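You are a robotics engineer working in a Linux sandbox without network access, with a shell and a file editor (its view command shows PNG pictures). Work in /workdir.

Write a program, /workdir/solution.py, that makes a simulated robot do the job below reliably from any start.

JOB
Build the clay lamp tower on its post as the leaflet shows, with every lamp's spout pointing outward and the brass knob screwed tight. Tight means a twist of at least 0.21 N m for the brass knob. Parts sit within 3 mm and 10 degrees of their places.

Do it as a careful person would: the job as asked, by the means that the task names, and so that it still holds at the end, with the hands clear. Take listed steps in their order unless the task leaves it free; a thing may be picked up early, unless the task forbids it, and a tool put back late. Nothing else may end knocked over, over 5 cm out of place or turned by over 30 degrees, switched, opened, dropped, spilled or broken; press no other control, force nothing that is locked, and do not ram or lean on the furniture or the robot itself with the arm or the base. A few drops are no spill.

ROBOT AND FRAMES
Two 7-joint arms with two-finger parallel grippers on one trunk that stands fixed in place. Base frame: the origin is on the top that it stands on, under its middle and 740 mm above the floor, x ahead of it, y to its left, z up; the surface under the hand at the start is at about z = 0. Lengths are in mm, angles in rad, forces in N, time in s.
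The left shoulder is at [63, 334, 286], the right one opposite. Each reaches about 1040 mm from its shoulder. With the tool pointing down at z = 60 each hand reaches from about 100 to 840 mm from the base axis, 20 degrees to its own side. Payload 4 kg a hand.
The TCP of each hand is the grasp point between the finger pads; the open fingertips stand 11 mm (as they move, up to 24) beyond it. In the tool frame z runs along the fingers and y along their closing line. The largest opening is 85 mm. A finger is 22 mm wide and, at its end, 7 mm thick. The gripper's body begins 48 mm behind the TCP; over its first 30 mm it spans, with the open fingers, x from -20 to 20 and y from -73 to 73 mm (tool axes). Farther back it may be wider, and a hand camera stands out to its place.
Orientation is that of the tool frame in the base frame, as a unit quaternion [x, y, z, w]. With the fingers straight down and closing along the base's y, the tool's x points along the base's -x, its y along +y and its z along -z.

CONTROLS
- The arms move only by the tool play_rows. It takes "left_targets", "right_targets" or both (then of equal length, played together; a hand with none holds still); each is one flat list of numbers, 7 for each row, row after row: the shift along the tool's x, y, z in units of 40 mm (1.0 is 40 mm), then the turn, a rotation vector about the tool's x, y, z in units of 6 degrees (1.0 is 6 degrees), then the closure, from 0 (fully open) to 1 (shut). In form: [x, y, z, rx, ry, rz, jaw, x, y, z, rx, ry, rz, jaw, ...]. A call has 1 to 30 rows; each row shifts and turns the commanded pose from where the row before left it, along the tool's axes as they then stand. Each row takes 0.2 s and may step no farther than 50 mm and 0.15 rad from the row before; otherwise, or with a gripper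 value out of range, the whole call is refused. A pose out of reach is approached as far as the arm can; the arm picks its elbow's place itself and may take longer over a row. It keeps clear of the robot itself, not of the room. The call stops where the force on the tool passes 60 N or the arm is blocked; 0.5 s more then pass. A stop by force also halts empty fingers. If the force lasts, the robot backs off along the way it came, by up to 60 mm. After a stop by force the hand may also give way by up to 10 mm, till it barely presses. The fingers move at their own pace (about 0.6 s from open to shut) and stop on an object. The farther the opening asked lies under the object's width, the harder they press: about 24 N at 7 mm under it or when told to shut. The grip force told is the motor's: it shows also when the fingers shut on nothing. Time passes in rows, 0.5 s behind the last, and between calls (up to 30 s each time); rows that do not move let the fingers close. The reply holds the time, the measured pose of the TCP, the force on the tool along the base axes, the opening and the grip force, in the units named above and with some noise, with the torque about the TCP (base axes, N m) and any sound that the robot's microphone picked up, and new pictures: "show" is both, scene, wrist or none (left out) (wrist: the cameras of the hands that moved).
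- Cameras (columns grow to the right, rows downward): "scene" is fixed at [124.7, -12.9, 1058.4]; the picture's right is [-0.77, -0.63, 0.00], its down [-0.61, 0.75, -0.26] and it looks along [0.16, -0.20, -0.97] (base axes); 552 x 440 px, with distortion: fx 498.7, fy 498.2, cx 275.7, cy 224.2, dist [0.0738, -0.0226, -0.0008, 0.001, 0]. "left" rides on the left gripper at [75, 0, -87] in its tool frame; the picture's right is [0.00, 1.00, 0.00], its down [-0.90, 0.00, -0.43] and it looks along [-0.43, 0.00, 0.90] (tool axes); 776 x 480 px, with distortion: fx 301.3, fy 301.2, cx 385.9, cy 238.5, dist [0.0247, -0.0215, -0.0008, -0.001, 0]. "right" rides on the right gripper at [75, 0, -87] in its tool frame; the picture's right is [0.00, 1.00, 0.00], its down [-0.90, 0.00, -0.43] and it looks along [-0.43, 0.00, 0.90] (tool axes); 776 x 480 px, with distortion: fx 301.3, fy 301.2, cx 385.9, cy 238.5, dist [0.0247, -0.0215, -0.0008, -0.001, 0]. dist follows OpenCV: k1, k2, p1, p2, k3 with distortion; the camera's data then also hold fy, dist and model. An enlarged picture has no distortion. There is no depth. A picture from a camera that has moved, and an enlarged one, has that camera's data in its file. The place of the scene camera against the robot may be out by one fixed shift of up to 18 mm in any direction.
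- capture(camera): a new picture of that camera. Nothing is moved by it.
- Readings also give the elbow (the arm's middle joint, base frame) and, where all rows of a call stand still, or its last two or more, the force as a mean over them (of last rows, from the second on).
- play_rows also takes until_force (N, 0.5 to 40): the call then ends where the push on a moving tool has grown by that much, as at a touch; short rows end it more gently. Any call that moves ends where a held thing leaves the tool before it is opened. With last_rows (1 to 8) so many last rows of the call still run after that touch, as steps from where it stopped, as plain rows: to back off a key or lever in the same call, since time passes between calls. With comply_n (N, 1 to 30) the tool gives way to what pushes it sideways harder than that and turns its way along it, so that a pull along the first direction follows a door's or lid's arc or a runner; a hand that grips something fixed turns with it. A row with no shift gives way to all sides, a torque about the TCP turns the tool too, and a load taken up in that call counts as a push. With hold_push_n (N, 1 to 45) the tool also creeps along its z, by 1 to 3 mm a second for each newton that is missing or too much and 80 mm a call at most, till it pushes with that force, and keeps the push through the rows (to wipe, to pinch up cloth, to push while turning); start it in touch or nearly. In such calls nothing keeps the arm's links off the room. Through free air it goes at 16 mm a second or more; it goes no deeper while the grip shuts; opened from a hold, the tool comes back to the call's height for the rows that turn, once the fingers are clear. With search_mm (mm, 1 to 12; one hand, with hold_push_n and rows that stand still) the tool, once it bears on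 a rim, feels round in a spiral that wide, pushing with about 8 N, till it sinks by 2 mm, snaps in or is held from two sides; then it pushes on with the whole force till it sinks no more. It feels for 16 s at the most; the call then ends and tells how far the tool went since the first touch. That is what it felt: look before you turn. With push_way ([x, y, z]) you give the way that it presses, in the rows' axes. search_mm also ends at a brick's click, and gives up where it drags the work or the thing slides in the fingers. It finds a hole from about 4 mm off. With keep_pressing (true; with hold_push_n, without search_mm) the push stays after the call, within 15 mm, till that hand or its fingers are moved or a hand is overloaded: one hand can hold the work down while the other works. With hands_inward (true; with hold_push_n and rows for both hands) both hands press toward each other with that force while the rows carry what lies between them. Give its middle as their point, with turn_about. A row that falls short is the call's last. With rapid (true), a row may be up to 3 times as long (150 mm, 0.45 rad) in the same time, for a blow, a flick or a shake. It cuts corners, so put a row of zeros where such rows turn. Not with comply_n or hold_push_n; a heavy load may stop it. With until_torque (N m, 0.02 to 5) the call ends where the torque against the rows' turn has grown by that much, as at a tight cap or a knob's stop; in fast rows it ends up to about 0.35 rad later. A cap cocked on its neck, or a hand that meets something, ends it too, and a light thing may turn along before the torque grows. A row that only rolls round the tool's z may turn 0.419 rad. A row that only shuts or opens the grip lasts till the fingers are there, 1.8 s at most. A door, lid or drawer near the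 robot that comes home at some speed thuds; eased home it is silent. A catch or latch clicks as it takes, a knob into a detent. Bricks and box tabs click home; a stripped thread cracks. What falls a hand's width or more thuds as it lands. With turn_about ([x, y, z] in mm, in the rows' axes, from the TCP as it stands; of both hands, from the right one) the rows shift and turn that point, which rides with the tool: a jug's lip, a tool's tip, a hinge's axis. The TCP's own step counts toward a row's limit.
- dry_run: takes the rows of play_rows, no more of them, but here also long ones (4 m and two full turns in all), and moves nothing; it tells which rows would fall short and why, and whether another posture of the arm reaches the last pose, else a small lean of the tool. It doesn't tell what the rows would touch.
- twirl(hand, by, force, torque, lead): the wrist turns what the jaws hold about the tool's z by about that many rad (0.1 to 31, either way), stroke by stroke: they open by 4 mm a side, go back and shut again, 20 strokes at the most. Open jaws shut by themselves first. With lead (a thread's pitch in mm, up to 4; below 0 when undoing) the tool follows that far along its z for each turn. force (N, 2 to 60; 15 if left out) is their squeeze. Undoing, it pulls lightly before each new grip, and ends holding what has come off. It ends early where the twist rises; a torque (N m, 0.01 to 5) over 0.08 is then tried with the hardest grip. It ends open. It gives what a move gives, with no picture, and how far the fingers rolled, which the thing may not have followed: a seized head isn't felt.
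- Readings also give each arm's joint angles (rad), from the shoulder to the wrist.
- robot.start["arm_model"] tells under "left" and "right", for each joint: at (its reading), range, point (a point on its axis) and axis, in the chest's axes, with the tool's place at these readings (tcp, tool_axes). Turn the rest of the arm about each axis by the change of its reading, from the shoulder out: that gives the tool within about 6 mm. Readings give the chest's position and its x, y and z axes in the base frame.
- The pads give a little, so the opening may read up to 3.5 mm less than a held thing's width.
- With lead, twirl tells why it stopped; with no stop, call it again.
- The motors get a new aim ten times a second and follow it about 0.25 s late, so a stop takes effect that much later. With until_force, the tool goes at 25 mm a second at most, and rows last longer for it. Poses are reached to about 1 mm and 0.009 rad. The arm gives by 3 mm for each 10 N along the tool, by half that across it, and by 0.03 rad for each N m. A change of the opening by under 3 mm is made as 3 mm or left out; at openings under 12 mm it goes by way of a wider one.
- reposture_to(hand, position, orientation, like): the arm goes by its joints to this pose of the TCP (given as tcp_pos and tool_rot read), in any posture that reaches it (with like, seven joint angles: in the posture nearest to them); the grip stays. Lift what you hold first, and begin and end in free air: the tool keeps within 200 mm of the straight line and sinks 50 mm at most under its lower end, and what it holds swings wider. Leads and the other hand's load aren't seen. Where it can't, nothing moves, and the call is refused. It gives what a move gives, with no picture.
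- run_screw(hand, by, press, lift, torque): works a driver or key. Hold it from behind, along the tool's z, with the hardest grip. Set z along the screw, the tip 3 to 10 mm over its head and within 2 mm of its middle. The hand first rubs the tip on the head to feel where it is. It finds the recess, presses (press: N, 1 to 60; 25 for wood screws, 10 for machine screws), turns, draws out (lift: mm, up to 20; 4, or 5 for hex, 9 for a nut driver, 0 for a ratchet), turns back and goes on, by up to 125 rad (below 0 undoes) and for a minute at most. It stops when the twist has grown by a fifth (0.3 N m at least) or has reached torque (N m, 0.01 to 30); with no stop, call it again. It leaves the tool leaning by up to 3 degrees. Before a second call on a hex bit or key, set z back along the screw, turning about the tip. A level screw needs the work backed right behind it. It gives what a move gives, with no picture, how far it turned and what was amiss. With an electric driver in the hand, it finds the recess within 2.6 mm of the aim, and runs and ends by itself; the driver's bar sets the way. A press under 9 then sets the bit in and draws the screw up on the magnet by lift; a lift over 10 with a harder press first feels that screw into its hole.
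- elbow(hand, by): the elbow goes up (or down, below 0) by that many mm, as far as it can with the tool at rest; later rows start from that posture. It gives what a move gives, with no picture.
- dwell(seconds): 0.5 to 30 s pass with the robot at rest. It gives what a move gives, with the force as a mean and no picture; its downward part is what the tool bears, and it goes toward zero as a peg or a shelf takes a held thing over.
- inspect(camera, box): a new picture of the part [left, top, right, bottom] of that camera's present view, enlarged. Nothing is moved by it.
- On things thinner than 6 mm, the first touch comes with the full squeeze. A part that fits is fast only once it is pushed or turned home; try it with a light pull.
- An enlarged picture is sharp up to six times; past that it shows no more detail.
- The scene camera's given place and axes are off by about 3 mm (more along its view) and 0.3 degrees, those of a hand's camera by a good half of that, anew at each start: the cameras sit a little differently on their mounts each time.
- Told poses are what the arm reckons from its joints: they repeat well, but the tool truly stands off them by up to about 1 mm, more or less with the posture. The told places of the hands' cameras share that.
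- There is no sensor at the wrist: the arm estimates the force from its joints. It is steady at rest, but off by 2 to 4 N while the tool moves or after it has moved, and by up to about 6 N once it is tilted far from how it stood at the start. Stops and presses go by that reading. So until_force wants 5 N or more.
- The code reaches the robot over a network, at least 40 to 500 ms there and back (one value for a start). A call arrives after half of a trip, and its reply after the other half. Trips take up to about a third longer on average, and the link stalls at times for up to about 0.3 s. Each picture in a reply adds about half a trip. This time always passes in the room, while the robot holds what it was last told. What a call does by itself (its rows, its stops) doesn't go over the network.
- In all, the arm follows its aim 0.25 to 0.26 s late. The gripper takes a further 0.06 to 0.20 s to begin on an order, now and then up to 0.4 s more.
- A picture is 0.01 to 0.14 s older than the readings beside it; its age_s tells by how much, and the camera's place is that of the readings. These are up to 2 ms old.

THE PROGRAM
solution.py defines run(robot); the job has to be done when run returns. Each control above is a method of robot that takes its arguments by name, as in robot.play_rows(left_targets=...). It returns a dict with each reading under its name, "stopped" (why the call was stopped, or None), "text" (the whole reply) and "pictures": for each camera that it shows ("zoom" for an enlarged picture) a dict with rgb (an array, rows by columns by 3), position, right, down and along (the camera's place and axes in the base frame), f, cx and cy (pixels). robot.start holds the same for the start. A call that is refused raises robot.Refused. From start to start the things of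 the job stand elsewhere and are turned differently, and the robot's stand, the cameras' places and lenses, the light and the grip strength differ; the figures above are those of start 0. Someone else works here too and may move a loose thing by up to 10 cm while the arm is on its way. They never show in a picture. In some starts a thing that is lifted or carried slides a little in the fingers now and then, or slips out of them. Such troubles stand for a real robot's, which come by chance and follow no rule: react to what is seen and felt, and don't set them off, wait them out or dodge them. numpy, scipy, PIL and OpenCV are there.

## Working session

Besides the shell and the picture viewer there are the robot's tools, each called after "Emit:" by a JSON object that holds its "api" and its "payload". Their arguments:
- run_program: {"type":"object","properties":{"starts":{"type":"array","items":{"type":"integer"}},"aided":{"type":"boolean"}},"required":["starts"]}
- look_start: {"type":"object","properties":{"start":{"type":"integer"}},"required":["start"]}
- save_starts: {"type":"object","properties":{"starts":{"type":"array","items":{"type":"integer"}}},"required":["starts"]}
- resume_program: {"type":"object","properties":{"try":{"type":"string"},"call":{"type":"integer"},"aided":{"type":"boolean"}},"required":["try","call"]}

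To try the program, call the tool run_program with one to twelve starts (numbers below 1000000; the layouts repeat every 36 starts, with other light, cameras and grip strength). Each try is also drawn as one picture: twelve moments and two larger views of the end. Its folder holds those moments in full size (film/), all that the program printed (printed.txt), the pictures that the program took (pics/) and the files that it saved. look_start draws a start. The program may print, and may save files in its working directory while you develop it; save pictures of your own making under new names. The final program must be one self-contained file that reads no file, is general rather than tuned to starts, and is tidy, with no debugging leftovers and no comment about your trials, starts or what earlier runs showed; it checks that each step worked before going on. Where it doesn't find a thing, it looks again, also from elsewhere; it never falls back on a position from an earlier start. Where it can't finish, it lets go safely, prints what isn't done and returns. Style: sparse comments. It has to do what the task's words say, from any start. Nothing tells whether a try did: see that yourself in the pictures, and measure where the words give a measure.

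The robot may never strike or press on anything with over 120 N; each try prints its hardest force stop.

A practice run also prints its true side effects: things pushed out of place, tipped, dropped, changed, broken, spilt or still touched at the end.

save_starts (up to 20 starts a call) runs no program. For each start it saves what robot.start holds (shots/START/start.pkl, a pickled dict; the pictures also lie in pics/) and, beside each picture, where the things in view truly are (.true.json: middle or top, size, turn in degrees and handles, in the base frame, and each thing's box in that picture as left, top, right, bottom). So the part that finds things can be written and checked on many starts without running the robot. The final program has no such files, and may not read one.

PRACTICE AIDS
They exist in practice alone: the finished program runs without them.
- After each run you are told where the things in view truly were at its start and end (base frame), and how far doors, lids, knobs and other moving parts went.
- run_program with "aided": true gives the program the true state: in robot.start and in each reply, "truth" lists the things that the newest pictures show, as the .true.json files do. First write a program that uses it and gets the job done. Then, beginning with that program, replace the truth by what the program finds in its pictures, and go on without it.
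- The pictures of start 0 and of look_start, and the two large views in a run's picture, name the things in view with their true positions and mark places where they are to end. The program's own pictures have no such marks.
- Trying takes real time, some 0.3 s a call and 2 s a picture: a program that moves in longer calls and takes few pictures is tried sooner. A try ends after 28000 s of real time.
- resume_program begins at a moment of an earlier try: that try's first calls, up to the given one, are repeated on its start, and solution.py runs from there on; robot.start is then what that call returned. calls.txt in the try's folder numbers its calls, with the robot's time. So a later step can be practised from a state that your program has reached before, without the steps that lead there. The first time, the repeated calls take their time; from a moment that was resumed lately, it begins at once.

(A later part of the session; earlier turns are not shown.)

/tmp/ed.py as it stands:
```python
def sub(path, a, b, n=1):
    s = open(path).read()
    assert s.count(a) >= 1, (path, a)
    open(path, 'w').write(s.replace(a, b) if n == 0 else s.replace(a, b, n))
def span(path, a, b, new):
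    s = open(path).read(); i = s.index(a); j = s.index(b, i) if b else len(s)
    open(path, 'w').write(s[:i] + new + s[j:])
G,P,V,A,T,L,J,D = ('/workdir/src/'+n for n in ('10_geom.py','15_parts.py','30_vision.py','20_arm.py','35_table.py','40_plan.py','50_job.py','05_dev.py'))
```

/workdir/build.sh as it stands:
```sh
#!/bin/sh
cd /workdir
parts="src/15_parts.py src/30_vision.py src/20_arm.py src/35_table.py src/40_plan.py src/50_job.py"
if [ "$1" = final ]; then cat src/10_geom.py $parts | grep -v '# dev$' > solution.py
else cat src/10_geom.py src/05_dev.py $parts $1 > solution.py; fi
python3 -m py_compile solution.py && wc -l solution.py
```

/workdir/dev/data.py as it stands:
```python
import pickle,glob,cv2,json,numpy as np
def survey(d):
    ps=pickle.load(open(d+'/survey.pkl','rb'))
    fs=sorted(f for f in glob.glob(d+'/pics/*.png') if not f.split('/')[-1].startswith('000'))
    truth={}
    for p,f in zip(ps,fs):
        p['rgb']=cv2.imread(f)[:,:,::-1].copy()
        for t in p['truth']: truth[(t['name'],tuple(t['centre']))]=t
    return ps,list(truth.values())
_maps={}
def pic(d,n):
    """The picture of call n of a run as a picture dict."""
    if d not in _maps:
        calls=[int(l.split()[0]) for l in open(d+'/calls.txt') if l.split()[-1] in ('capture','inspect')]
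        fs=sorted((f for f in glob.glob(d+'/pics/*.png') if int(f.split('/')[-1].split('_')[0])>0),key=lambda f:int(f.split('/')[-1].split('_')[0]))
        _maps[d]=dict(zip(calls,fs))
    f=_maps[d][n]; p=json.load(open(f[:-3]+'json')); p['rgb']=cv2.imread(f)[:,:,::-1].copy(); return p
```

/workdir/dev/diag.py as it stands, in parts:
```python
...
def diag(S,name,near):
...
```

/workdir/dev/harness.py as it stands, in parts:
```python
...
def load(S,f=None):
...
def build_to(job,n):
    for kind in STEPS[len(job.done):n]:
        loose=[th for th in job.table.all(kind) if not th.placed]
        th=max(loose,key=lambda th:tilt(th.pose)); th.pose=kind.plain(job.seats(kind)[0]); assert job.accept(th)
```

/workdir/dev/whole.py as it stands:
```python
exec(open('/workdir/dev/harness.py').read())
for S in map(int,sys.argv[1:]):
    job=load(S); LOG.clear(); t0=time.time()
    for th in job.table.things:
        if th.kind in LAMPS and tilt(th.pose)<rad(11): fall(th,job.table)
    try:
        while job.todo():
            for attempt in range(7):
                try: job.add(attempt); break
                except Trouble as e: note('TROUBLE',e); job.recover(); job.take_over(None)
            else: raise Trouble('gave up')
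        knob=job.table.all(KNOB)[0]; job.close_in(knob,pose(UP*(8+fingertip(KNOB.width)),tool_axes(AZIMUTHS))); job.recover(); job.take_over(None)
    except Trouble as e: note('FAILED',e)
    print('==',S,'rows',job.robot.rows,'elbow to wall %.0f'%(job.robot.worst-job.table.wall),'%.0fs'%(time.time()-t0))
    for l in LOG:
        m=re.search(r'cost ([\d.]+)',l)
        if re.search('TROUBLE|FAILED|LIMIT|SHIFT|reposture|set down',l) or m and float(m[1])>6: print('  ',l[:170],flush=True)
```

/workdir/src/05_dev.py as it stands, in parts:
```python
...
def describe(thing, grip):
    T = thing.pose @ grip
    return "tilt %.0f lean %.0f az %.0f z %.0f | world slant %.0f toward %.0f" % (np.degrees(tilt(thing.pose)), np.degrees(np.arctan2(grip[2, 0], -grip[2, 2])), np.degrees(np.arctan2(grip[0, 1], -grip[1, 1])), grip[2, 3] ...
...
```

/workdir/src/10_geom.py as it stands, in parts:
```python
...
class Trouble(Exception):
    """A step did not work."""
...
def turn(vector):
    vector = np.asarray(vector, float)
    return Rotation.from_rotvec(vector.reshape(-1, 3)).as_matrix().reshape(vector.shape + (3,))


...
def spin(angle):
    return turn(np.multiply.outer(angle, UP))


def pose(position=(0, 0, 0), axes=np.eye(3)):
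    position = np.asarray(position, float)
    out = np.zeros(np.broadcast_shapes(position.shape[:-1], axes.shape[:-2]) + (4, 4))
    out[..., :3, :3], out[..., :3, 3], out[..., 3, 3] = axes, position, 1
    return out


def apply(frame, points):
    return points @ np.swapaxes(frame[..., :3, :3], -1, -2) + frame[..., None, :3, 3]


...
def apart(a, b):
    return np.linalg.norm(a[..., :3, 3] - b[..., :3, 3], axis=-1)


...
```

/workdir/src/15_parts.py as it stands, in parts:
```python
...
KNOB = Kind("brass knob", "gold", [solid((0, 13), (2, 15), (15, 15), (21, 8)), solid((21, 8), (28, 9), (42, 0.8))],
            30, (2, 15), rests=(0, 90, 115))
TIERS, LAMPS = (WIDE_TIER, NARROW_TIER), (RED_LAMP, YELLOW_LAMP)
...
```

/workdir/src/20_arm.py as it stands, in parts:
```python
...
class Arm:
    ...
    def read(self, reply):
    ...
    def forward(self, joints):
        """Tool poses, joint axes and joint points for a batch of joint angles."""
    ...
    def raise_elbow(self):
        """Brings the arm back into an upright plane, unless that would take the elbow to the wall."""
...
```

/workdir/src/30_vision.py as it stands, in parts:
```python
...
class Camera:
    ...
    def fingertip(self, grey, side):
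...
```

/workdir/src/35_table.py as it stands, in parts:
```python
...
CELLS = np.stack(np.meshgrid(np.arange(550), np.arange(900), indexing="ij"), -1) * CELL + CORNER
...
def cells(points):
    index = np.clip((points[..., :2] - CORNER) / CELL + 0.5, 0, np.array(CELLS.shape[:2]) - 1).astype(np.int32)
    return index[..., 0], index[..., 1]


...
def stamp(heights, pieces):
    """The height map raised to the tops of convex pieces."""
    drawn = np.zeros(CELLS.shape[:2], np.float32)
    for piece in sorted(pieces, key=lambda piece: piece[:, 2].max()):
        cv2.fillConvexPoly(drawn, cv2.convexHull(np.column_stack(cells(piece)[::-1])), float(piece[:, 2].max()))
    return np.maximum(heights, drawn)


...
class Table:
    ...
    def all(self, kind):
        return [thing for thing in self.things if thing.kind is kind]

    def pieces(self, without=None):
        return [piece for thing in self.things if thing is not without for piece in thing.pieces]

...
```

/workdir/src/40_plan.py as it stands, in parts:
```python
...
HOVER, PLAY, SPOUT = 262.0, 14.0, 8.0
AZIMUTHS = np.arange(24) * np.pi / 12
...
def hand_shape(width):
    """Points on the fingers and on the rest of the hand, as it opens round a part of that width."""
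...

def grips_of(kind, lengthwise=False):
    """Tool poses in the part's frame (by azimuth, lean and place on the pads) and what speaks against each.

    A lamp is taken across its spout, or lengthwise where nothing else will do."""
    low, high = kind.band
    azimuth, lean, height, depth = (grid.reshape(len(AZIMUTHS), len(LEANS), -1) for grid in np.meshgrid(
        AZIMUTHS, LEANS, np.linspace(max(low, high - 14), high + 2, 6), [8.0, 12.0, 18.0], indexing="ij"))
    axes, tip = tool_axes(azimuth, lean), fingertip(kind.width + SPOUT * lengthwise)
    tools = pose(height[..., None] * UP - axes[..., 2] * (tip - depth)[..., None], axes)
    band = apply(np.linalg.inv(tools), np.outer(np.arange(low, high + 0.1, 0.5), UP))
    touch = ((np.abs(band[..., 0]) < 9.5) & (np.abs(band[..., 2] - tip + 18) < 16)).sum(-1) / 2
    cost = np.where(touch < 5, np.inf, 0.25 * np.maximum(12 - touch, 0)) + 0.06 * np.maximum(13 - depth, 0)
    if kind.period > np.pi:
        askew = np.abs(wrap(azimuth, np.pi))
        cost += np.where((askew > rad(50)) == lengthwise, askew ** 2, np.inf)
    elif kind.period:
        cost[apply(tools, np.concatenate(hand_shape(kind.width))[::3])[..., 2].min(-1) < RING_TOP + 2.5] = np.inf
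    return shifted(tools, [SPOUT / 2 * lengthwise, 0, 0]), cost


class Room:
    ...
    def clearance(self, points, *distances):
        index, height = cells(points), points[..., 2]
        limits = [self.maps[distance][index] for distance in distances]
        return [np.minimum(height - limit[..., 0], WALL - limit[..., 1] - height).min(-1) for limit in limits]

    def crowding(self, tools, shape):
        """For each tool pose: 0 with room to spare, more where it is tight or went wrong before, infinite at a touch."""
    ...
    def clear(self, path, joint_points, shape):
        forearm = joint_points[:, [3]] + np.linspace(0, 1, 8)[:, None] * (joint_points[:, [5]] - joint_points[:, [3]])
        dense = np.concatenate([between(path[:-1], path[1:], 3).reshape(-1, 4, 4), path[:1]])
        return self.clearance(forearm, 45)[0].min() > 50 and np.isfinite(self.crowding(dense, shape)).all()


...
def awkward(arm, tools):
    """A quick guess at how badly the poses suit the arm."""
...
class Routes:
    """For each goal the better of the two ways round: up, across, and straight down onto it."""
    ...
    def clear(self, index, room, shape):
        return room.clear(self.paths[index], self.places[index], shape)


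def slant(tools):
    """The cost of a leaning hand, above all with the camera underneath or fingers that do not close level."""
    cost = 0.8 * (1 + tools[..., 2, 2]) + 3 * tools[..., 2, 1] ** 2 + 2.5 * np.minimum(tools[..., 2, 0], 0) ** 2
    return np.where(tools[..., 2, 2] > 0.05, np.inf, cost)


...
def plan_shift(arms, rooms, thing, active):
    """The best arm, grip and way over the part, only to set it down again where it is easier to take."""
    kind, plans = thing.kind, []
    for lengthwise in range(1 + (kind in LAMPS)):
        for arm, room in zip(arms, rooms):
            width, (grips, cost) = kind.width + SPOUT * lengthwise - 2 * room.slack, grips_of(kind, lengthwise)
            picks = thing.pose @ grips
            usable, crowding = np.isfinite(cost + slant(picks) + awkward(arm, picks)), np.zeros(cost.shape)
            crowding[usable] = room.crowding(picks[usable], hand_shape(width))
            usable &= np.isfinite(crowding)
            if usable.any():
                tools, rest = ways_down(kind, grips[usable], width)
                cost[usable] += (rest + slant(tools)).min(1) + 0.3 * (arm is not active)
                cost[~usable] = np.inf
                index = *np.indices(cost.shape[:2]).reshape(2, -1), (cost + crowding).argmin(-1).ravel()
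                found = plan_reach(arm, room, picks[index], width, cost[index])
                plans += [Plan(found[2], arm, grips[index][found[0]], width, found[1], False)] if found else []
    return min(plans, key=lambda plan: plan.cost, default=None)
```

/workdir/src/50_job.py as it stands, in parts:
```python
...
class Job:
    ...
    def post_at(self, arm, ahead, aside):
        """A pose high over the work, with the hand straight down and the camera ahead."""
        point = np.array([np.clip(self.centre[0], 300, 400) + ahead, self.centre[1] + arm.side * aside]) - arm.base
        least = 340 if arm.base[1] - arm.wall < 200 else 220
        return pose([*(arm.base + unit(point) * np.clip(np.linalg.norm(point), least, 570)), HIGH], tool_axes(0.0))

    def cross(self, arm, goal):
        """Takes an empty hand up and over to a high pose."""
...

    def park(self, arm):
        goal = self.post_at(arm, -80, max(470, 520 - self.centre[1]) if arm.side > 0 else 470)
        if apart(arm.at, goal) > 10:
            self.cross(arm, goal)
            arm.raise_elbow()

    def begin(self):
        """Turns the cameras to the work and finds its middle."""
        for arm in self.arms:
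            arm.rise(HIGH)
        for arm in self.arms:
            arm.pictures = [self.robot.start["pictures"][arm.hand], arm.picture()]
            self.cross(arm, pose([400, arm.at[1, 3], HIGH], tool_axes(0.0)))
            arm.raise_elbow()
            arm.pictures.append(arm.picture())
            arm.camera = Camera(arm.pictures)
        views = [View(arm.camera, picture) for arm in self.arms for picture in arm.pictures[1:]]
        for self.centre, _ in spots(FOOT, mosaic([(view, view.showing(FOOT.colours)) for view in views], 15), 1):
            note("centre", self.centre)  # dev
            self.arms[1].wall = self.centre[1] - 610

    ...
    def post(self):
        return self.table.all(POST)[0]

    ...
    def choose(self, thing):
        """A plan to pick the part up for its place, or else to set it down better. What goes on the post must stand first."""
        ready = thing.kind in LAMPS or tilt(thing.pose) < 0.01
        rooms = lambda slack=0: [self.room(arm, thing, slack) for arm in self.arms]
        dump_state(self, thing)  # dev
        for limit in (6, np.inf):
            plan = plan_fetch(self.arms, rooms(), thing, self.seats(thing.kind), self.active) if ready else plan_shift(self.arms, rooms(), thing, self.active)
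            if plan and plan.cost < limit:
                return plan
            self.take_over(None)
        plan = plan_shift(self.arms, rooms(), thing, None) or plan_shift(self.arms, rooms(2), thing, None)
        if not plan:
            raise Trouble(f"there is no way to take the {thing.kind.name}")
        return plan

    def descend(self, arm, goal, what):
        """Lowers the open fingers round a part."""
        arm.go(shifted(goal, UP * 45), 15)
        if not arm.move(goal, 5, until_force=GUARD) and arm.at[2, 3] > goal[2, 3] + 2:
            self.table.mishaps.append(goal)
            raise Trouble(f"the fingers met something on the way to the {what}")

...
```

```bash
cd /workdir; ./build.sh; cat dev/lib.py | head -30; cat > /tmp/d1.py <<'EOF'
exec(open('/workdir/dev/diag.py').read().split("if __name__")[0])
for a in [(5,'brass knob',(140,-198)),(8,'brass knob',(171,-403)),(24,'brass knob',(170,-181))]:
    job,th=diag(*a)
    print('  bases',[a.base for a in job.arms],'foot',job.post.pose[:2,3],'wall',job.table.wall)
    H=stamp(job.table.ground,job.table.pieces())
    i,j=cells(th.middle); sub=H[max(0,i-110):i+110,j-110:j+110]
    im=cv2.applyColorMap((np.sqrt(np.minimum(sub,300)/300)*255).astype('u1'),cv2.COLORMAP_TURBO)[::-1,::-1]
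    cv2.imwrite('/tmp/k%d.png'%a[0],cv2.resize(im,(440,440),interpolation=cv2.INTER_NEAREST))
cv2.imwrite('/workdir/my/a.png',np.hstack([cv2.imread('/tmp/k%d.png'%s) for s in (5,8,24)]))
EOF
python3 /tmp/d1.py
```

```text
1604 solution.py
import sys, re, glob, json; sys.path.insert(0,'/workdir/dev')
exec(open('/workdir/solution.py').read().replace('open("log.txt", "w", buffering=1)','open("/dev/null","w")'))
from data import pic
def cameras(d):
    fs = sorted(glob.glob(d + '/pics/0[0-3]*_*.png')); out = {}
    for hand in ('left', 'right'):
        ps = []
        for f in [f for f in fs if hand in f][:7]:
            p = json.load(open(f[:-3] + 'json')); p['rgb'] = cv2.imread(f)[:, :, ::-1].copy(); ps.append(p)
        out[hand] = Camera(ps)
    return out
== 5 brass knob [ 139.6 -196.9   15. ] tilt 92 axis [-10.    0.2  -0.3] x [  0.3  -0.  -10. ] lowest 0.1638041780703432
left grips 3892 free 0 reach 2942 both 0
right grips 3892 free 0 reach 2798 both 0
  bases [array([ 60. , 329.9]), array([  60. , -330.1])] foot [323.3 197.6] wall -412.0
== 8 brass knob [ 172.5 -402.7   14.8] tilt 91 axis [-6.   8.  -0.1] x [  0.1  -0.1 -10. ] lowest -0.11439125777543246
left grips 3892 free 0 reach 2416 both 0
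right grips 3892 free 4 reach 2594 both 0
  bases [array([ 60., 330.]), array([  60., -330.])] foot [214.   16.1] wall -612.0
== 24 brass knob [ 169.2 -181.4   26.7] tilt 89 axis [ 4.1 -9.1  0.1] x [  0.1  -0.1 -10. ] lowest 11.451781094785561
left grips 3892 free 55 reach 1779 both 44 routes 35 of 44 clear 0
right grips 3892 free 55 reach 2680 both 6 routes 0 of 6 clear 0
  bases [array([ 60., 330.]), array([  60., -330.])] foot [231.5 209.2] wall -418.0
```

View /workdir/my/a.png

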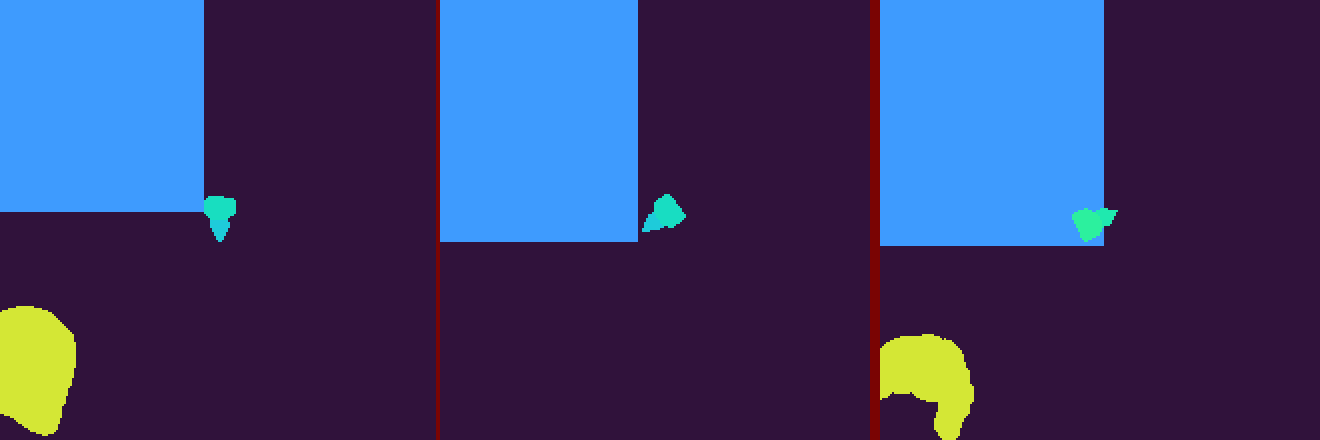

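```bash
cd /workdir; cat > /tmp/e.py <<'EOF'
exec(open('/tmp/ed.py').read())
sub(L,"6), [8.0, 12.0, 18.0], indexing","6), [4.0, 8.0, 12.0, 18.0], indexing")
sub(L,"+ 0.06 * np.maximum(13 - depth, 0)","+ 0.06 * np.maximum(13 - depth, 0) + 2 * (depth < 6)")
span(J,"    def park(self, arm):","    def begin(self):",'''    def park(self, arm, far=False):
        aside = max(470, 520 - self.centre[1]) if arm.side > 0 else 520 if far else 470
        goal = self.post_at(arm, 230 if far else -80, aside)
        if apart(arm.at, goal) > 10:
            self.cross(arm, goal)
            arm.raise_elbow()

''')
span(J,"        plan = plan_shift(self.arms, rooms(), thing, None) or","    def descend(",'''        for slack, far in ((0, False), (0, True), (2, True), (2, False)):
            for arm in self.arms:
                self.park(arm, far)
            plan = plan_shift(self.arms, rooms(slack), thing, None)
            if plan:
                return plan
        raise Trouble(f"there is no way to take the {thing.kind.name}")

''')
EOF
python3 /tmp/e.py; ./build.sh; export OMP_NUM_THREADS=1; (python3 dev/whole.py 5 24 > /tmp/w1.txt 2>&1 &  python3 dev/whole.py 8 15 > /tmp/w2.txt 2>&1; wait); cat /tmp/w1.txt /tmp/w2.txt
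```

```text
1608 solution.py
== 5 rows 3176 elbow to wall 74 67s
   plan red lamp left cost 2.4 SHIFT w48 tilt 0 lean 48 az -15 z 30 | world slant 48 toward 180
      set down at [348. 490.  12.] tilt 0
   plan red lamp left cost 1.8 SHIFT w48 tilt 0 lean -18 az 165 z 27 | world slant 18 toward -25
      set down at [348. 490.  12.] tilt 0
      reposture left [ 2.8 -0.5  3.   1.7 -0.3  1.7  2.7] [333.8 277.8 262. ] [244. 668. 325.] [inf]
   TROUBLE no arm gets there
   TROUBLE there is no way to take the brass knob
   TROUBLE there is no way to take the brass knob
   TROUBLE there is no way to take the brass knob
   TROUBLE there is no way to take the brass knob
   TROUBLE there is no way to take the brass knob
   TROUBLE there is no way to take the brass knob
   TROUBLE there is no way to take the brass knob
   FAILED gave up
== 24 rows 3101 elbow to wall 75 29s
   plan red lamp left cost 3.1 SHIFT w48 tilt 0 lean 48 az 30 z 33 | world slant 48 toward -135
      set down at [348. 490.  12.] tilt 0
      reposture left [ 2.6 -0.3  3.   2.  -0.3  1.6  2.8] [236.5 290.  262. ] [220. 680. 325.] [inf]
   plan red lamp left cost 1.6 SHIFT w48 tilt 0 lean -18 az -165 z 27 | world slant 18 toward 4
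      set down at [348. 490.  12.] tilt 0
   plan brass knob right cost 10.4 SHIFT w30 tilt 89 lean 90 az -15 z 11 | world slant 15 toward -66
      set down at [337.8 -23.   20.7] tilt 42
   plan brass knob right cost 1.8 SHIFT w30 tilt 90 lean 63 az 0 z 21 | world slant 27 toward -30
      set down at [366. 454.  12.] tilt 0
== 8 rows 3311 elbow to wall 154 40s
   plan short bead left cost 1.5 SHIFT w40 tilt 90 lean 63 az 0 z 21 | world slant 27 toward -86
      set down at [362. 206.  12.] tilt 0
   plan red lamp left cost 12.1 SHIFT w56 tilt 55 lean 105 az 90 z 20 | world slant 50 toward -174
      set down at [350.  244.4  18. ] tilt 42
   plan red lamp left cost 3.3 SHIFT w56 tilt 50 lean 48 az 75 z 32 | world slant 11 toward -100
      set down at [350. 236.  12.] tilt 0
   plan brass knob right cost 10.7 SHIFT w30 tilt 91 lean 105 az 15 z 3 | world slant 21 toward 127
      set down at [ 375.9 -225.7   22. ] tilt 49
   plan brass knob right cost 1.9 SHIFT w30 tilt 90 lean 63 az 0 z 21 | world slant 27 toward 120
      set down at [ 368. -212.   12.] tilt 0
== 15 rows 3161 elbow to wall 132 35s
      reposture right [ 1.1  0.3  0.2  1.7  2.7 -1.1 -1.7] [268.8  71.2 262. ] [ 395.1 -388.6  325. ] [inf]
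   plan red lamp right cost 1.6 SHIFT w48 tilt 0 lean 35 az -30 z 32 | world slant 35 toward 130
      set down at [350. 352.  12.] tilt 0
   plan red lamp left cost 2.1 SHIFT w48 tilt 0 lean 35 az 0 z 27 | world slant 35 toward -151
      set down at [350. 352.  12.] tilt 0
   plan brass knob left cost 7.1 SHIFT w30 tilt 89 lean 125 az 0 z 5 | world slant 36 toward -98
      set down at [ 359.8 -111.    25.3] tilt 69
   plan brass knob left cost 2.1 SHIFT w30 tilt 90 lean 63 az 0 z 21 | world slant 27 toward -120
      set down at [ 350. -128.   12.] tilt 0
```

```bash
cd /workdir; cat > /tmp/d1.py <<'EOF'
exec(open('/workdir/dev/diag.py').read().split("if __name__")[0])
job=load(5); build_to(job,12); th=job.table.all(KNOB)[0]
for far in (0,1):
  for a in job.arms: job.park(a,far)
  print([a.at[:3,3] for a in job.arms])
  for slack in (0,2):
    width=30-2*slack; shape,(grips,cost)=hand_shape(width),grips_of(KNOB); picks=th.pose@grips
    for arm in job.arms:
        room=job.room(arm,th,slack); ok=np.isfinite(cost+slant(picks))
        P=picks[ok].astype('f4'); f=room.clearance(apply(P,shape[0]),2-slack)[0]>=1.8-slack; b=room.clearance(apply(P,shape[1]),8-slack)[0]>=4-slack
        reach=np.isfinite(awkward(arm,P)); both=f&b&reach
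        out=[far,slack,arm.hand,len(P),'fingers',f.sum(),'body',b.sum(),'f&b',(f&b).sum(),'both',both.sum()]
        if both.any():
            r=Routes(arm,arm.joints,arm.at,P[both].astype(float)); ff=np.isfinite(r.cost); out+=['routes',ff.sum(),'clear',sum(r.clear(i,room,shape) for i in np.flatnonzero(ff))]
        print(*out)
print(job.table.things[[t.kind for t in job.table.things].index(KNOB)].pieces[0,:,:].min(0), CELLS[job.table.level>0].min(0))
EOF
python3 /tmp/d1.py; grep -i knob runs/014_start5/log.txt
```

```text
[array([244.7, 668.3, 323. ]), array([ 383.9, -228.1,  323.1])]
0 0 left 4924 fingers 15 body 457 f&b 0 both 0
0 0 right 4924 fingers 15 body 597 f&b 3 both 0
0 2 left 4924 fingers 57 body 483 f&b 6 both 6 routes 6 clear 0
0 2 right 4924 fingers 57 body 631 f&b 14 both 5 routes 0 clear 0
[array([530.4, 651.8, 325. ]), array([ 554., -322.,  325.])]
1 0 left 4924 fingers 15 body 596 f&b 3 both 3 routes 3 clear 0
1 0 right 4924 fingers 15 body 597 f&b 3 both 0
1 2 left 4924 fingers 57 body 631 f&b 14 both 14 routes 14 clear 0
1 2 right 4924 fingers 57 body 631 f&b 14 both 5 routes 0 clear 0
[ 139.3 -212.3    0.2] [ 148. -180.]
   68    look brass knob [0. 0. 0.]
   71    look brass knob [-50. 150.   0.]
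   71    examine brass knob m0.79 n86 err [-0.4  1.1 -0. ] tilt 92/90 dyaw 0.0 #52
```

```bash
cd /workdir; cat > /tmp/d1.py <<'EOF'
exec(open('/workdir/dev/diag.py').read().split("if __name__")[0])
job=load(5); build_to(job,12); th=job.table.all(KNOB)[0]
for a in job.arms: job.park(a,1)
for slack in (0,2):
    width=30-2*slack; shape,(grips,cost)=hand_shape(width),grips_of(KNOB); picks=th.pose@grips
    arm=job.arms[0]; room=job.room(arm,th,slack); ok=np.isfinite(cost+slant(picks)); P=picks[ok]; P=P[np.isfinite(room.crowding(P,shape))]
    r=Routes(arm,arm.joints,arm.at,P)
    for i in range(len(P)):
        jp,path=r.places[i],r.paths[i]
        forearm = jp[:, [3]] + np.linspace(0, 1, 8)[:, None] * (jp[:, [5]] - jp[:, [3]])
        c=room.clearance(forearm,45)[0]; cr=room.crowding(path,shape)
        print(slack,describe(th,np.linalg.inv(th.pose)@P[i]),'forearm',c.min().round(),c.argmin(),'blocked',np.flatnonzero(~np.isfinite(cr)),'elbow',jp[-1,3],'wrist',jp[-1,5])
print(job.arms[1].forward(job.arms[1].joints[None])[2][0])
EOF
python3 /tmp/d1.py
```

```text
0 tilt 92 lean 105 az -15 z -3 | world slant 20 toward 179 forearm -904.0 9 blocked [ 1  2  3  4  5  6  7  8  9 16 17 18 19 20] elbow [230.9  -4.8 475.1] wrist [ 232.6 -281.   324.9]
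0 tilt 92 lean 105 az -15 z -0 | world slant 20 toward 179 forearm -899.0 8 blocked [ 1  2  3  4  5  6  7  8  9 16 17 18 19 20] elbow [229.8  -5.1 475.6] wrist [ 229.6 -280.9  324.8]
0 tilt 92 lean 105 az -15 z 3 | world slant 20 toward 179 forearm -899.0 8 blocked [ 1  2  3  4  5  6  7  8  9 16 17 18 19 20] elbow [228.6  -5.4 476.2] wrist [ 226.6 -280.9  324.7]
2 tilt 92 lean 63 az -0 z 23 | world slant 29 toward 179 forearm -1030.0 21 blocked [ 1  2  3  4  5  6 17 18] elbow [ 85.7  -6.9 536.8] wrist [ -11.6 -193.9  303.5]
2 tilt 92 lean 71 az -0 z 20 | world slant 21 toward 179 forearm -969.0 19 blocked [ 1  2  3  4  5  6 17 18] elbow [116.1   6.2 548.8] wrist [  30.1 -194.7  322.7]
2 tilt 92 lean -65 az 180 z 22 | world slant 27 toward -1 forearm -1056.0 21 blocked [ 1  2  3  4  5  6  7  8  9 16 17 18] elbow [-31.9  11.4 545. ] wrist [  -1.4 -194.   308.9]
2 tilt 92 lean 105 az -15 z -3 | world slant 20 toward 179 forearm -904.0 9 blocked [ 1  2  3  4  5  6  7  8  9 16 17 18 19 20] elbow [230.9  -4.8 475.1] wrist [ 232.6 -281.   324.9]
2 tilt 92 lean 105 az -15 z -0 | world slant 20 toward 179 forearm -899.0 8 blocked [ 1  2  3  4  5  6  7  8  9 16 17 18 19 20] elbow [229.8  -5.1 475.6] wrist [ 229.6 -280.9  324.8]
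2 tilt 92 lean 105 az -15 z 3 | world slant 20 toward 179 forearm -899.0 8 blocked [ 1  2  3  4  5  6  7  8  9 16 17 18 19 20] elbow [228.6  -5.4 476.2] wrist [ 226.6 -280.9  324.7]
2 tilt 92 lean 105 az -15 z 6 | world slant 20 toward 179 forearm -899.0 8 blocked [ 1  2  3  4  5  6  7  8  9 16 17 18 19 20] elbow [227.5  -5.6 476.7] wrist [ 223.6 -280.8  324.6]
2 tilt 92 lean 105 az -15 z 9 | world slant 20 toward 179 forearm -899.0 8 blocked [ 1  2  3  4  5  6  7  8  9 16 17 18 19 20] elbow [226.3  -5.9 477.2] wrist [ 220.6 -280.7  324.5]
2 tilt 92 lean 105 az -15 z 12 | world slant 20 toward 179 forearm -899.0 8 blocked [ 1  2  3  4  5  6  7  8  9 16 17 18 19 20] elbow [225.1  -6.3 477.7] wrist [ 217.6 -280.7  324.4]
2 tilt 92 lean 125 az -15 z -6 | world slant 36 toward 179 forearm -924.0 10 blocked [ 1  2  3  4  5  6  7  8  9 10 17 18] elbow [290.6   6.2 423.9] wrist [ 334.7 -270.6  281.3]
2 tilt 92 lean 125 az -15 z -3 | world slant 36 toward 179 forearm -924.0 10 blocked [ 1  2  3  4  5  6  7  8  9 10 17 18] elbow [289.9   6.1 424.9] wrist [ 331.7 -270.5  281.2]
2 tilt 92 lean 125 az -15 z -0 | world slant 36 toward 179 forearm -924.0 10 blocked [ 1  2  3  4  5  6  7  8  9 10 17 18] elbow [289.2   5.9 425.8] wrist [ 328.7 -270.4  281.1]
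2 tilt 92 lean 125 az -15 z 3 | world slant 36 toward 179 forearm -924.0 10 blocked [ 1  2  3  4  5  6  7  8  9 10 17 18] elbow [288.4   5.8 426.7] wrist [ 325.7 -270.4  281. ]
2 tilt 92 lean 125 az -15 z 6 | world slant 36 toward 179 forearm -924.0 10 blocked [ 1  2  3  4  5  6  7  8  9 10 17 18] elbow [287.6   5.6 427.6] wrist [ 322.7 -270.3  281. ]
[[  60.  -330.1  157.5]
 [  60.1 -335.5  285.8]
 [ 150.8 -338.7  475.7]
 [ 241.2 -329.1  665.7]
 [ 448.5 -322.5  644.9]
 [ 554.  -322.2  634.5]
 [ 554.  -322.1  467.1]]
```

```bash
cd /workdir; cat > /tmp/e.py <<'EOF'
exec(open('/tmp/ed.py').read())
span(L,"def grips_of(kind, lengthwise=False):","    low, high = kind.band",'''def length_of(kind):
    return kind.width + SPOUT if kind in LAMPS else kind.height


def grips_of(kind, lengthwise=False):
    """Tool poses in the part's frame (by azimuth, lean and place on the pads) and what speaks against each.

    A part is taken across, or lengthwise where nothing else will do."""
    if lengthwise and not kind.period:
        azimuth, roll, depth = np.meshgrid(AZIMUTHS, [0, np.pi], [6.0, 9.0], indexing="ij")
        axes = spin(azimuth) @ turn([np.pi / 2, 0, 0]) @ spin(roll)
        return pose(kind.middle - axes[..., 2] * (fingertip(kind.height) - depth)[..., None], axes), 0.06 * (13 - depth)
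''')
sub(L,"fingertip(kind.width + SPOUT * lengthwise)","fingertip(length_of(kind) if lengthwise else kind.width)")
sub(L,"for lengthwise in range(1 + (kind in LAMPS)):","for lengthwise in range(1 + (length_of(kind) > kind.width)):")
sub(L,"width, (grips, cost) = kind.width + SPOUT * lengthwise - 2 * room.slack, grips_of(kind, lengthwise)","width, (grips, cost) = (length_of(kind) if lengthwise else kind.width) - 2 * room.slack, grips_of(kind, lengthwise)")
sub(J,'''            for arm in self.arms:
                self.park(arm, far)
''','''            self.park(self.arms[1], far)
''')
EOF
python3 /tmp/e.py; ./build.sh; export OMP_NUM_THREADS=1; (python3 dev/whole.py 5 24 > /tmp/w1.txt 2>&1 &  python3 dev/whole.py 8 15 > /tmp/w2.txt 2>&1; wait); cat /tmp/w1.txt /tmp/w2.txt | grep -v "red lamp\|at \[348\|352\."
```

```text
1615 solution.py
== 5 rows 3101 elbow to wall 105 31s
      reposture left [ 2.8 -0.5  3.   1.7 -0.3  1.7  2.7] [333.8 277.8 262. ] [244. 668. 325.] [inf]
   TROUBLE no arm gets there
   plan brass knob right cost 8.7 SHIFT w42 tilt 92 lean 151 az 91 z 21 | world slant 30 toward 89
      set down at [364.8 -56.8  26.8] tilt 90
   plan brass knob right cost 2.0 SHIFT w30 tilt 90 lean 63 az 0 z 21 | world slant 27 toward 135
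      set down at [240. -42.  12.] tilt 0
== 24 rows 3101 elbow to wall 97 28s
      reposture left [ 2.6 -0.3  3.   2.  -0.3  1.6  2.8] [236.5 290.  262. ] [220. 680. 325.] [inf]
   plan brass knob right cost 7.3 SHIFT w42 tilt 89 lean 180 az -120 z 21 | world slant 30 toward 24
      set down at [335.2 -15.2  26.8] tilt 90
   plan brass knob right cost 1.9 SHIFT w30 tilt 90 lean 63 az 0 z 21 | world slant 27 toward -45
      set down at [366. 454.  12.] tilt 0
== 8 rows 3452 elbow to wall 155 42s
   plan short bead left cost 1.5 SHIFT w40 tilt 90 lean 63 az 0 z 21 | world slant 27 toward -86
      set down at [362. 206.  12.] tilt 0
      set down at [354.2 243.2  18.1] tilt 42
      set down at [350. 236.  12.] tilt 0
   plan brass knob right cost 10.7 SHIFT w30 tilt 91 lean 105 az 15 z 3 | world slant 21 toward 127
      set down at [ 375.9 -225.7   22. ] tilt 49
   plan brass knob right cost 1.9 SHIFT w30 tilt 90 lean 63 az 0 z 21 | world slant 27 toward 120
      set down at [ 368. -212.   12.] tilt 0
== 15 rows 3161 elbow to wall 132 33s
      reposture right [ 1.1  0.3  0.2  1.7  2.7 -1.1 -1.7] [268.8  71.2 262. ] [ 395.1 -388.6  325. ] [inf]
   plan brass knob left cost 7.1 SHIFT w30 tilt 89 lean 125 az 0 z 5 | world slant 36 toward -98
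      set down at [ 359.8 -111.    25.3] tilt 69
   plan brass knob left cost 2.1 SHIFT w30 tilt 90 lean 63 az 0 z 21 | world slant 27 toward -120
      set down at [ 350. -128.   12.] tilt 0
```

```bash
cd /workdir; ./build.sh; grep -n "ONLY_LOOK" solution.py; cat dev/errs.py
```

```text
1615 solution.py
159:ONLY_LOOK = False
1592:        if ONLY_LOOK: return look_only(self)  # dev
import sys,re,glob,numpy as np
for f in sorted(glob.glob(sys.argv[1]+'*/log.txt')):
    print('==',f.split('/')[1])
    for l in open(f):
        m=re.search(r'examine (.*) m([\d.]+) n(\d+) err \[(.*)\] tilt (\d+)/(\d+) dyaw (\S+)',l)
        if m:
            e=np.array(m[4].split(),float)
            if np.linalg.norm(e)>3 or abs(int(m[5])-int(m[6]))>4 or abs(float(m[7]))>4 or float(m[2])>0.9: print(l.rstrip()[:170])
        elif re.search('TROUBLE|off:|stopped|reposture|no reach|rss|post|survey',l) and 'survey: 15' not in l: print(l.rstrip()[:170])
```

Emit:
{"api": "run_program", "payload": {"starts": [5,35,4,6,7,9], "aided": true}}

```text
start 5: the program ran to its end; ended at 1226 s after 824 calls; force stops 0; side effects: none; picture: runs/015_start5/film.png
truly, at the start (base frame, mm): lamp tower foot middle [324.0, 197.0, 97.0], turned -177.0 degrees; short bead middle [388.0, 355.0, 26.0], turned -90.0 degrees; wide tier middle [333.0, 495.0, 28.0], turned -45.0 degrees; red oil lamp middle [189.0, 359.0, 25.0], turned -75.0 degrees; red oil lamp middle [184.0, 441.0, 25.0], turned -110.0 degrees; red oil lamp middle [147.0, 569.0, 25.0], turned -121.0 degrees; red oil lamp middle [279.0, 356.0, 25.0], turned -100.0 degrees; tall bead middle [199.0, -19.0, 35.0], turned 99.0 degrees; narrow tier middle [406.0, -117.0, 28.0], turned -89.0 degrees; yellow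 oil lamp middle [211.0, 62.0, 25.0], turned 0.0 degrees; yellow oil lamp middle [396.0, -9.0, 25.0], turned -106.0 degrees; yellow oil lamp middle [180.0, -111.0, 25.0], turned 166.0 degrees; yellow oil lamp middle [284.0, -101.0, 25.0], turned 142.0 degrees; brass knob middle [140.0, -198.0, 15.0], turned -92.0 degrees; narrow tier board middle [288.0, -40.0, 6.0], turned -90.0 degrees; leaflet middle [558.0, 210.0, 133.0], turned -90.0 degrees
truly, at the end (base frame, mm): lamp tower foot middle [324.0, 197.0, 97.0], turned -177.0 degrees; short bead middle [324.0, 197.0, 54.0], turned -120.0 degrees; wide tier middle [324.0, 197.0, 84.0], turned -87.0 degrees; red oil lamp middle [328.0, 117.0, 81.0], turned 4.0 degrees; red oil lamp middle [319.0, 276.0, 81.0], turned -176.0 degrees; red oil lamp middle [403.0, 201.0, 81.0], turned 94.0 degrees; red oil lamp middle [244.0, 192.0, 81.0], turned -86.0 degrees; tall bead middle [323.0, 197.0, 123.0], turned 128.0 degrees; narrow tier middle [324.0, 197.0, 162.0], turned -89.0 degrees; yellow oil lamp middle [369.0, 154.0, 159.0], turned 46.0 degrees; yellow oil lamp middle [366.0, 241.0, 159.0], turned 136.0 degrees; yellow oil lamp middle [282.0, 154.0, 159.0], turned -42.0 degrees; yellow oil lamp middle [281.0, 239.0, 159.0], turned -133.0 degrees; brass knob middle [324.0, 197.0, 199.0], turned -164.0 degrees; cloth middle [276.0, 802.0, 26.0], its own corners [[272.0, 803.0, 1.0], [232.0, 895.0, 10.0], [225.0, 753.0, 16.0], [220.0, 699.0, 1.0]], 20% lying open; narrow tier board middle [288.0, -40.0, 6.0], turned -90.0 degrees

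start 35: the program ran to its end; ended at 1207 s after 805 calls; force stops 0; side effects: none; picture: runs/015_start35/film.png
truly, at the start (base frame, mm): lamp tower foot middle [405.0, 12.0, 97.0], turned -90.0 degrees; short bead middle [552.0, 97.0, 20.0], turned 48.0 degrees; wide tier middle [433.0, 295.0, 28.0], turned -45.0 degrees; red oil lamp middle [289.0, 159.0, 25.0], turned -75.0 degrees; red oil lamp middle [241.0, 415.0, 13.0], turned -164.0 degrees; red oil lamp middle [288.0, 320.0, 25.0], turned -60.0 degrees; red oil lamp middle [379.0, 156.0, 25.0], turned -100.0 degrees; tall bead middle [493.0, -106.0, 35.0], turned 102.0 degrees; narrow tier middle [473.0, -307.0, 28.0], turned -160.0 degrees; yellow oil lamp middle [250.0, -100.0, 25.0], turned -140.0 degrees; yellow oil lamp middle [340.0, -271.0, 25.0], turned 65.0 degrees; yellow oil lamp middle [236.0, -315.0, 16.0], turned -51.0 degrees; yellow oil lamp middle [346.0, -132.0, 25.0], turned -177.0 degrees; brass knob middle [343.0, -355.0, 33.0], turned 90.0 degrees; narrow tier board middle [388.0, -240.0, 6.0], turned -90.0 degrees; wide tier board middle [388.0, 260.0, 6.0], turned -90.0 degrees
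truly, at the end (base frame, mm): lamp tower foot middle [405.0, 12.0, 97.0], turned -90.0 degrees; short bead middle [405.0, 12.0, 54.0], turned 92.0 degrees; wide tier middle [405.0, 11.0, 84.0], turned 180.0 degrees; red oil lamp middle [325.0, 12.0, 81.0], turned -90.0 degrees; red oil lamp middle [405.0, 91.0, 81.0], turned -180.0 degrees; red oil lamp middle [485.0, 10.0, 81.0], turned 89.0 degrees; red oil lamp middle [405.0, -69.0, 81.0], turned 0.0 degrees; tall bead middle [405.0, 11.0, 123.0], turned 101.0 degrees; narrow tier middle [405.0, 12.0, 162.0], turned -94.0 degrees; yellow oil lamp middle [364.0, 58.0, 159.0], turned -138.0 degrees; yellow oil lamp middle [359.0, -28.0, 159.0], turned -49.0 degrees; yellow oil lamp middle [445.0, -34.0, 159.0], turned 41.0 degrees; yellow oil lamp middle [452.0, 52.0, 159.0], turned 132.0 degrees; brass knob middle [405.0, 12.0, 199.0], turned 118.0 degrees; cloth middle [376.0, 602.0, 26.0], its own corners [[373.0, 603.0, 1.0], [333.0, 695.0, 10.0], [325.0, 552.0, 16.0], [321.0, 499.0, 1.0]], 20% lying open; narrow tier board middle [388.0, -240.0, 6.0], turned -90.0 degrees
Trouble: the tower is not where it was

start 4: the program ran to its end; ended at 1199 s after 820 calls; force stops 0; side effects: none; picture: runs/015_start4/film.png
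truly, at the start (base frame, mm): lamp tower foot middle [422.0, -197.0, 97.0], turned -94.0 degrees; short bead middle [490.0, -42.0, 26.0], turned -89.0 degrees; wide tier middle [432.0, 97.0, 28.0], turned -44.0 degrees; red oil lamp middle [291.0, -42.0, 25.0], turned -74.0 degrees; red oil lamp middle [285.0, 41.0, 25.0], turned -109.0 degrees; red oil lamp middle [236.0, 158.0, 19.0], turned 100.0 degrees; red oil lamp middle [381.0, -43.0, 25.0], turned -99.0 degrees; tall bead middle [460.0, -381.0, 35.0], turned -15.0 degrees; narrow tier middle [449.0, -524.0, 28.0], turned -14.0 degrees; yellow oil lamp middle [278.0, -321.0, 25.0], turned 160.0 degrees; yellow oil lamp middle [272.0, -415.0, 25.0], turned -114.0 degrees; yellow oil lamp middle [269.0, -501.0, 25.0], turned -64.0 degrees; yellow oil lamp middle [372.0, -338.0, 25.0], turned -104.0 degrees; brass knob middle [268.0, -622.0, 11.0], turned -39.0 degrees; narrow tier board middle [374.0, -444.0, 6.0], turned -94.0 degrees; leaflet middle [669.0, -258.0, 133.0], turned -94.0 degrees
truly, at the end (base frame, mm): lamp tower foot middle [423.0, -196.0, 97.0], turned -94.0 degrees; short bead middle [423.0, -195.0, 54.0], turned -89.0 degrees; wide tier middle [423.0, -196.0, 84.0], turned -94.0 degrees; red oil lamp middle [343.0, -190.0, 81.0], turned -94.0 degrees; red oil lamp middle [428.0, -116.0, 81.0], turned 176.0 degrees; red oil lamp middle [418.0, -275.0, 81.0], turned -4.0 degrees; red oil lamp middle [503.0, -201.0, 81.0], turned 86.0 degrees; tall bead middle [423.0, -195.0, 123.0], turned 16.0 degrees; narrow tier middle [423.0, -196.0, 162.0], turned -4.0 degrees; yellow oil lamp middle [382.0, -149.0, 159.0], turned -138.0 degrees; yellow oil lamp middle [463.0, -242.0, 159.0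], turned 41.0 degrees; yellow oil lamp middle [376.0, -235.0, 159.0], turned -50.0 degrees; yellow oil lamp middle [469.0, -155.0, 159.0], turned 131.0 degrees; brass knob middle [423.0, -196.0, 199.0], turned 99.0 degrees; cloth middle [376.0, 402.0, 26.0], its own corners [[372.0, 403.0, 1.0], [333.0, 495.0, 10.0], [325.0, 353.0, 16.0], [320.0, 299.0, 1.0]], 20% lying open; narrow tier board middle [374.0, -444.0, 6.0], turned -94.0 degrees
Trouble: the right arm did not get where it was sent

start 6: the program ran to its end; ended at 1315 s after 875 calls; force stops 0; side effects: none; picture: runs/015_start6/film.png
truly, at the start (base frame, mm): lamp tower foot middle [366.0, -140.0, 97.0], turned -97.0 degrees; short bead middle [420.0, 17.0, 26.0], turned -89.0 degrees; wide tier middle [362.0, 156.0, 28.0], turned -44.0 degrees; red oil lamp middle [221.0, 18.0, 25.0], turned -74.0 degrees; red oil lamp middle [214.0, 100.0, 25.0], turned -109.0 degrees; red oil lamp middle [216.0, 179.0, 25.0], turned -59.0 degrees; red oil lamp middle [311.0, 16.0, 25.0], turned -99.0 degrees; tall bead middle [409.0, -306.0, 35.0], turned -47.0 degrees; narrow tier middle [441.0, -476.0, 28.0], turned 106.0 degrees; yellow oil lamp middle [228.0, -366.0, 25.0], turned 41.0 degrees; yellow oil lamp middle [321.0, -443.0, 25.0], turned 100.0 degrees; yellow oil lamp middle [185.0, -453.0, 13.0], turned -84.0 degrees; yellow oil lamp middle [333.0, -319.0, 25.0], turned -116.0 degrees; brass knob middle [273.0, -523.0, 27.0], turned -44.0 degrees; leaflet middle [613.0, -129.0, 133.0], turned -91.0 degrees; narrow tier board middle [343.0, -388.0, 6.0], turned -91.0 degrees
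truly, at the end (base frame, mm): lamp tower foot middle [366.0, -140.0, 97.0], turned -97.0 degrees; short bead middle [367.0, -139.0, 54.0], turned -103.0 degrees; wide tier middle [367.0, -140.0, 84.0], turned -8.0 degrees; red oil lamp middle [357.0, -218.0, 81.0], turned -6.0 degrees; red oil lamp middle [377.0, -60.0, 81.0], turned 174.0 degrees; red oil lamp middle [288.0, -129.0, 81.0], turned -98.0 degrees; red oil lamp middle [446.0, -150.0, 81.0], turned 83.0 degrees; tall bead middle [366.0, -140.0, 123.0], turned -18.0 degrees; narrow tier middle [366.0, -140.0, 162.0], turned 174.0 degrees; yellow oil lamp middle [405.0, -188.0, 159.0], turned 37.0 degrees; yellow oil lamp middle [329.0, -93.0, 159.0], turned -141.0 degrees; yellow oil lamp middle [413.0, -102.0, 159.0], turned 128.0 degrees; yellow oil lamp middle [319.0, -179.0, 159.0], turned -52.0 degrees; brass knob middle [366.0, -140.0, 199.0], turned -141.0 degrees; cloth middle [326.0, 452.0, 26.0], its own corners [[322.0, 453.0, 1.0], [283.0, 545.0, 10.0], [275.0, 403.0, 16.0], [270.0, 349.0, 1.0]], 20% lying open; leaflet middle [80.0, -894.0, 513.0], turned -180.0 degrees
Trouble: the brass knob has been moved

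start 7: the program ran to its end; ended at 1068 s after 727 calls; force stops 0; side effects: none; picture: runs/015_start7/film.png
truly, at the start (base frame, mm): lamp tower foot middle [441.0, -185.0, 97.0], turned 10.0 degrees; short bead middle [488.0, -45.0, 26.0], turned -90.0 degrees; wide tier middle [433.0, 95.0, 28.0], turned -45.0 degrees; red oil lamp middle [251.0, -74.0, 25.0], turned 19.0 degrees; red oil lamp middle [238.0, 3.0, 19.0], turned 86.0 degrees; red oil lamp middle [247.0, 183.0, 25.0], turned -24.0 degrees; red oil lamp middle [379.0, -44.0, 25.0], turned -100.0 degrees; tall bead middle [485.0, -361.0, 35.0], turned -153.0 degrees; narrow tier middle [465.0, -497.0, 28.0], turned 165.0 degrees; yellow oil lamp middle [264.0, -340.0, 25.0], turned 154.0 degrees; yellow oil lamp middle [263.0, -426.0, 25.0], turned 172.0 degrees; yellow oil lamp middle [336.0, -444.0, 25.0], turned -46.0 degrees; yellow oil lamp middle [389.0, -352.0, 25.0], turned -105.0 degrees; brass knob middle [325.0, -552.0, 27.0], turned -48.0 degrees; narrow tier board middle [389.0, -458.0, 6.0], turned -95.0 degrees; wide tier board middle [388.0, 60.0, 6.0], turned -90.0 degrees
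truly, at the end (base frame, mm): lamp tower foot middle [441.0, -186.0, 97.0], turned 10.0 degrees; short bead middle [442.0, -186.0, 54.0], turned -120.0 degrees; wide tier middle [442.0, -185.0, 84.0], turned -81.0 degrees; red oil lamp middle [520.0, -173.0, 81.0], turned 98.0 degrees; red oil lamp middle [454.0, -264.0, 81.0], turned 8.0 degrees; red oil lamp middle [363.0, -198.0, 81.0], turned -80.0 degrees; red oil lamp middle [429.0, -106.0, 81.0], turned -170.0 degrees; tall bead middle [442.0, -185.0, 123.0], turned -153.0 degrees; narrow tier middle [441.0, -186.0, 162.0], turned -171.0 degrees; yellow oil lamp middle [477.0, -136.0, 159.0], turned 146.0 degrees; yellow oil lamp middle [392.0, -150.0, 159.0], turned -124.0 degrees; yellow oil lamp middle [491.0, -221.0, 159.0], turned 54.0 degrees; yellow oil lamp middle [405.0, -235.0, 159.0], turned -35.0 degrees; brass knob middle [441.0, -186.0, 199.0], turned -95.0 degrees; cloth middle [376.0, 402.0, 26.0], its own corners [[373.0, 403.0, 1.0], [333.0, 495.0, 10.0], [325.0, 352.0, 16.0], [321.0, 299.0, 1.0]], 20% lying open; narrow tier board middle [389.0, -458.0, 6.0], turned -95.0 degrees

start 9: the program ran to its end; ended at 1040 s after 760 calls; force stops 0; side effects: none; picture: runs/015_start9/film.png
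truly, at the start (base frame, mm): lamp tower foot middle [444.0, -197.0, 97.0], turned -95.0 degrees; short bead middle [493.0, -18.0, 26.0], turned 172.0 degrees; wide tier middle [479.0, 160.0, 28.0], turned 8.0 degrees; red oil lamp middle [282.0, -30.0, 25.0], turned -111.0 degrees; red oil lamp middle [282.0, 64.0, 25.0], turned -113.0 degrees; red oil lamp middle [289.0, 142.0, 25.0], turned -63.0 degrees; red oil lamp middle [382.0, -41.0, 25.0], turned -116.0 degrees; tall bead middle [567.0, -506.0, 20.0], turned -93.0 degrees; narrow tier middle [433.0, -475.0, 28.0], turned -90.0 degrees; yellow oil lamp middle [298.0, -315.0, 25.0], turned 158.0 degrees; yellow oil lamp middle [284.0, -419.0, 25.0], turned -110.0 degrees; yellow oil lamp middle [248.0, -521.0, 25.0], turned -126.0 degrees; yellow oil lamp middle [414.0, -339.0, 25.0], turned -162.0 degrees; brass knob middle [343.0, -555.0, 33.0], turned 90.0 degrees; narrow tier board middle [388.0, -440.0, 6.0], turned -90.0 degrees; wide tier board middle [387.0, 77.0, 6.0], turned -93.0 degrees
truly, at the end (base frame, mm): lamp tower foot middle [444.0, -196.0, 97.0], turned -95.0 degrees; short bead middle [445.0, -196.0, 54.0], turned 172.0 degrees; wide tier middle [444.0, -196.0, 84.0], turned -7.0 degrees; red oil lamp middle [524.0, -206.0, 81.0], turned 84.0 degrees; red oil lamp middle [454.0, -116.0, 81.0], turned 175.0 degrees; red oil lamp middle [366.0, -187.0, 81.0], turned -98.0 degrees; red oil lamp middle [435.0, -275.0, 81.0], turned -8.0 degrees; tall bead middle [444.0, -195.0, 123.0], turned -54.0 degrees; narrow tier middle [444.0, -196.0, 162.0], turned -8.0 degrees; yellow oil lamp middle [407.0, -147.0, 159.0], turned -143.0 degrees; yellow oil lamp middle [482.0, -245.0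, 159.0], turned 37.0 degrees; yellow oil lamp middle [396.0, -232.0, 159.0], turned -52.0 degrees; yellow oil lamp middle [493.0, -159.0, 159.0], turned 126.0 degrees; brass knob middle [444.0, -196.0, 199.0], turned 153.0 degrees; cloth middle [376.0, 402.0, 26.0], its own corners [[373.0, 403.0, 1.0], [333.0, 495.0, 10.0], [325.0, 352.0, 16.0], [321.0, 299.0, 1.0]], 20% lying open; narrow tier board middle [388.0, -440.0, 6.0], turned -90.0 degrees
```

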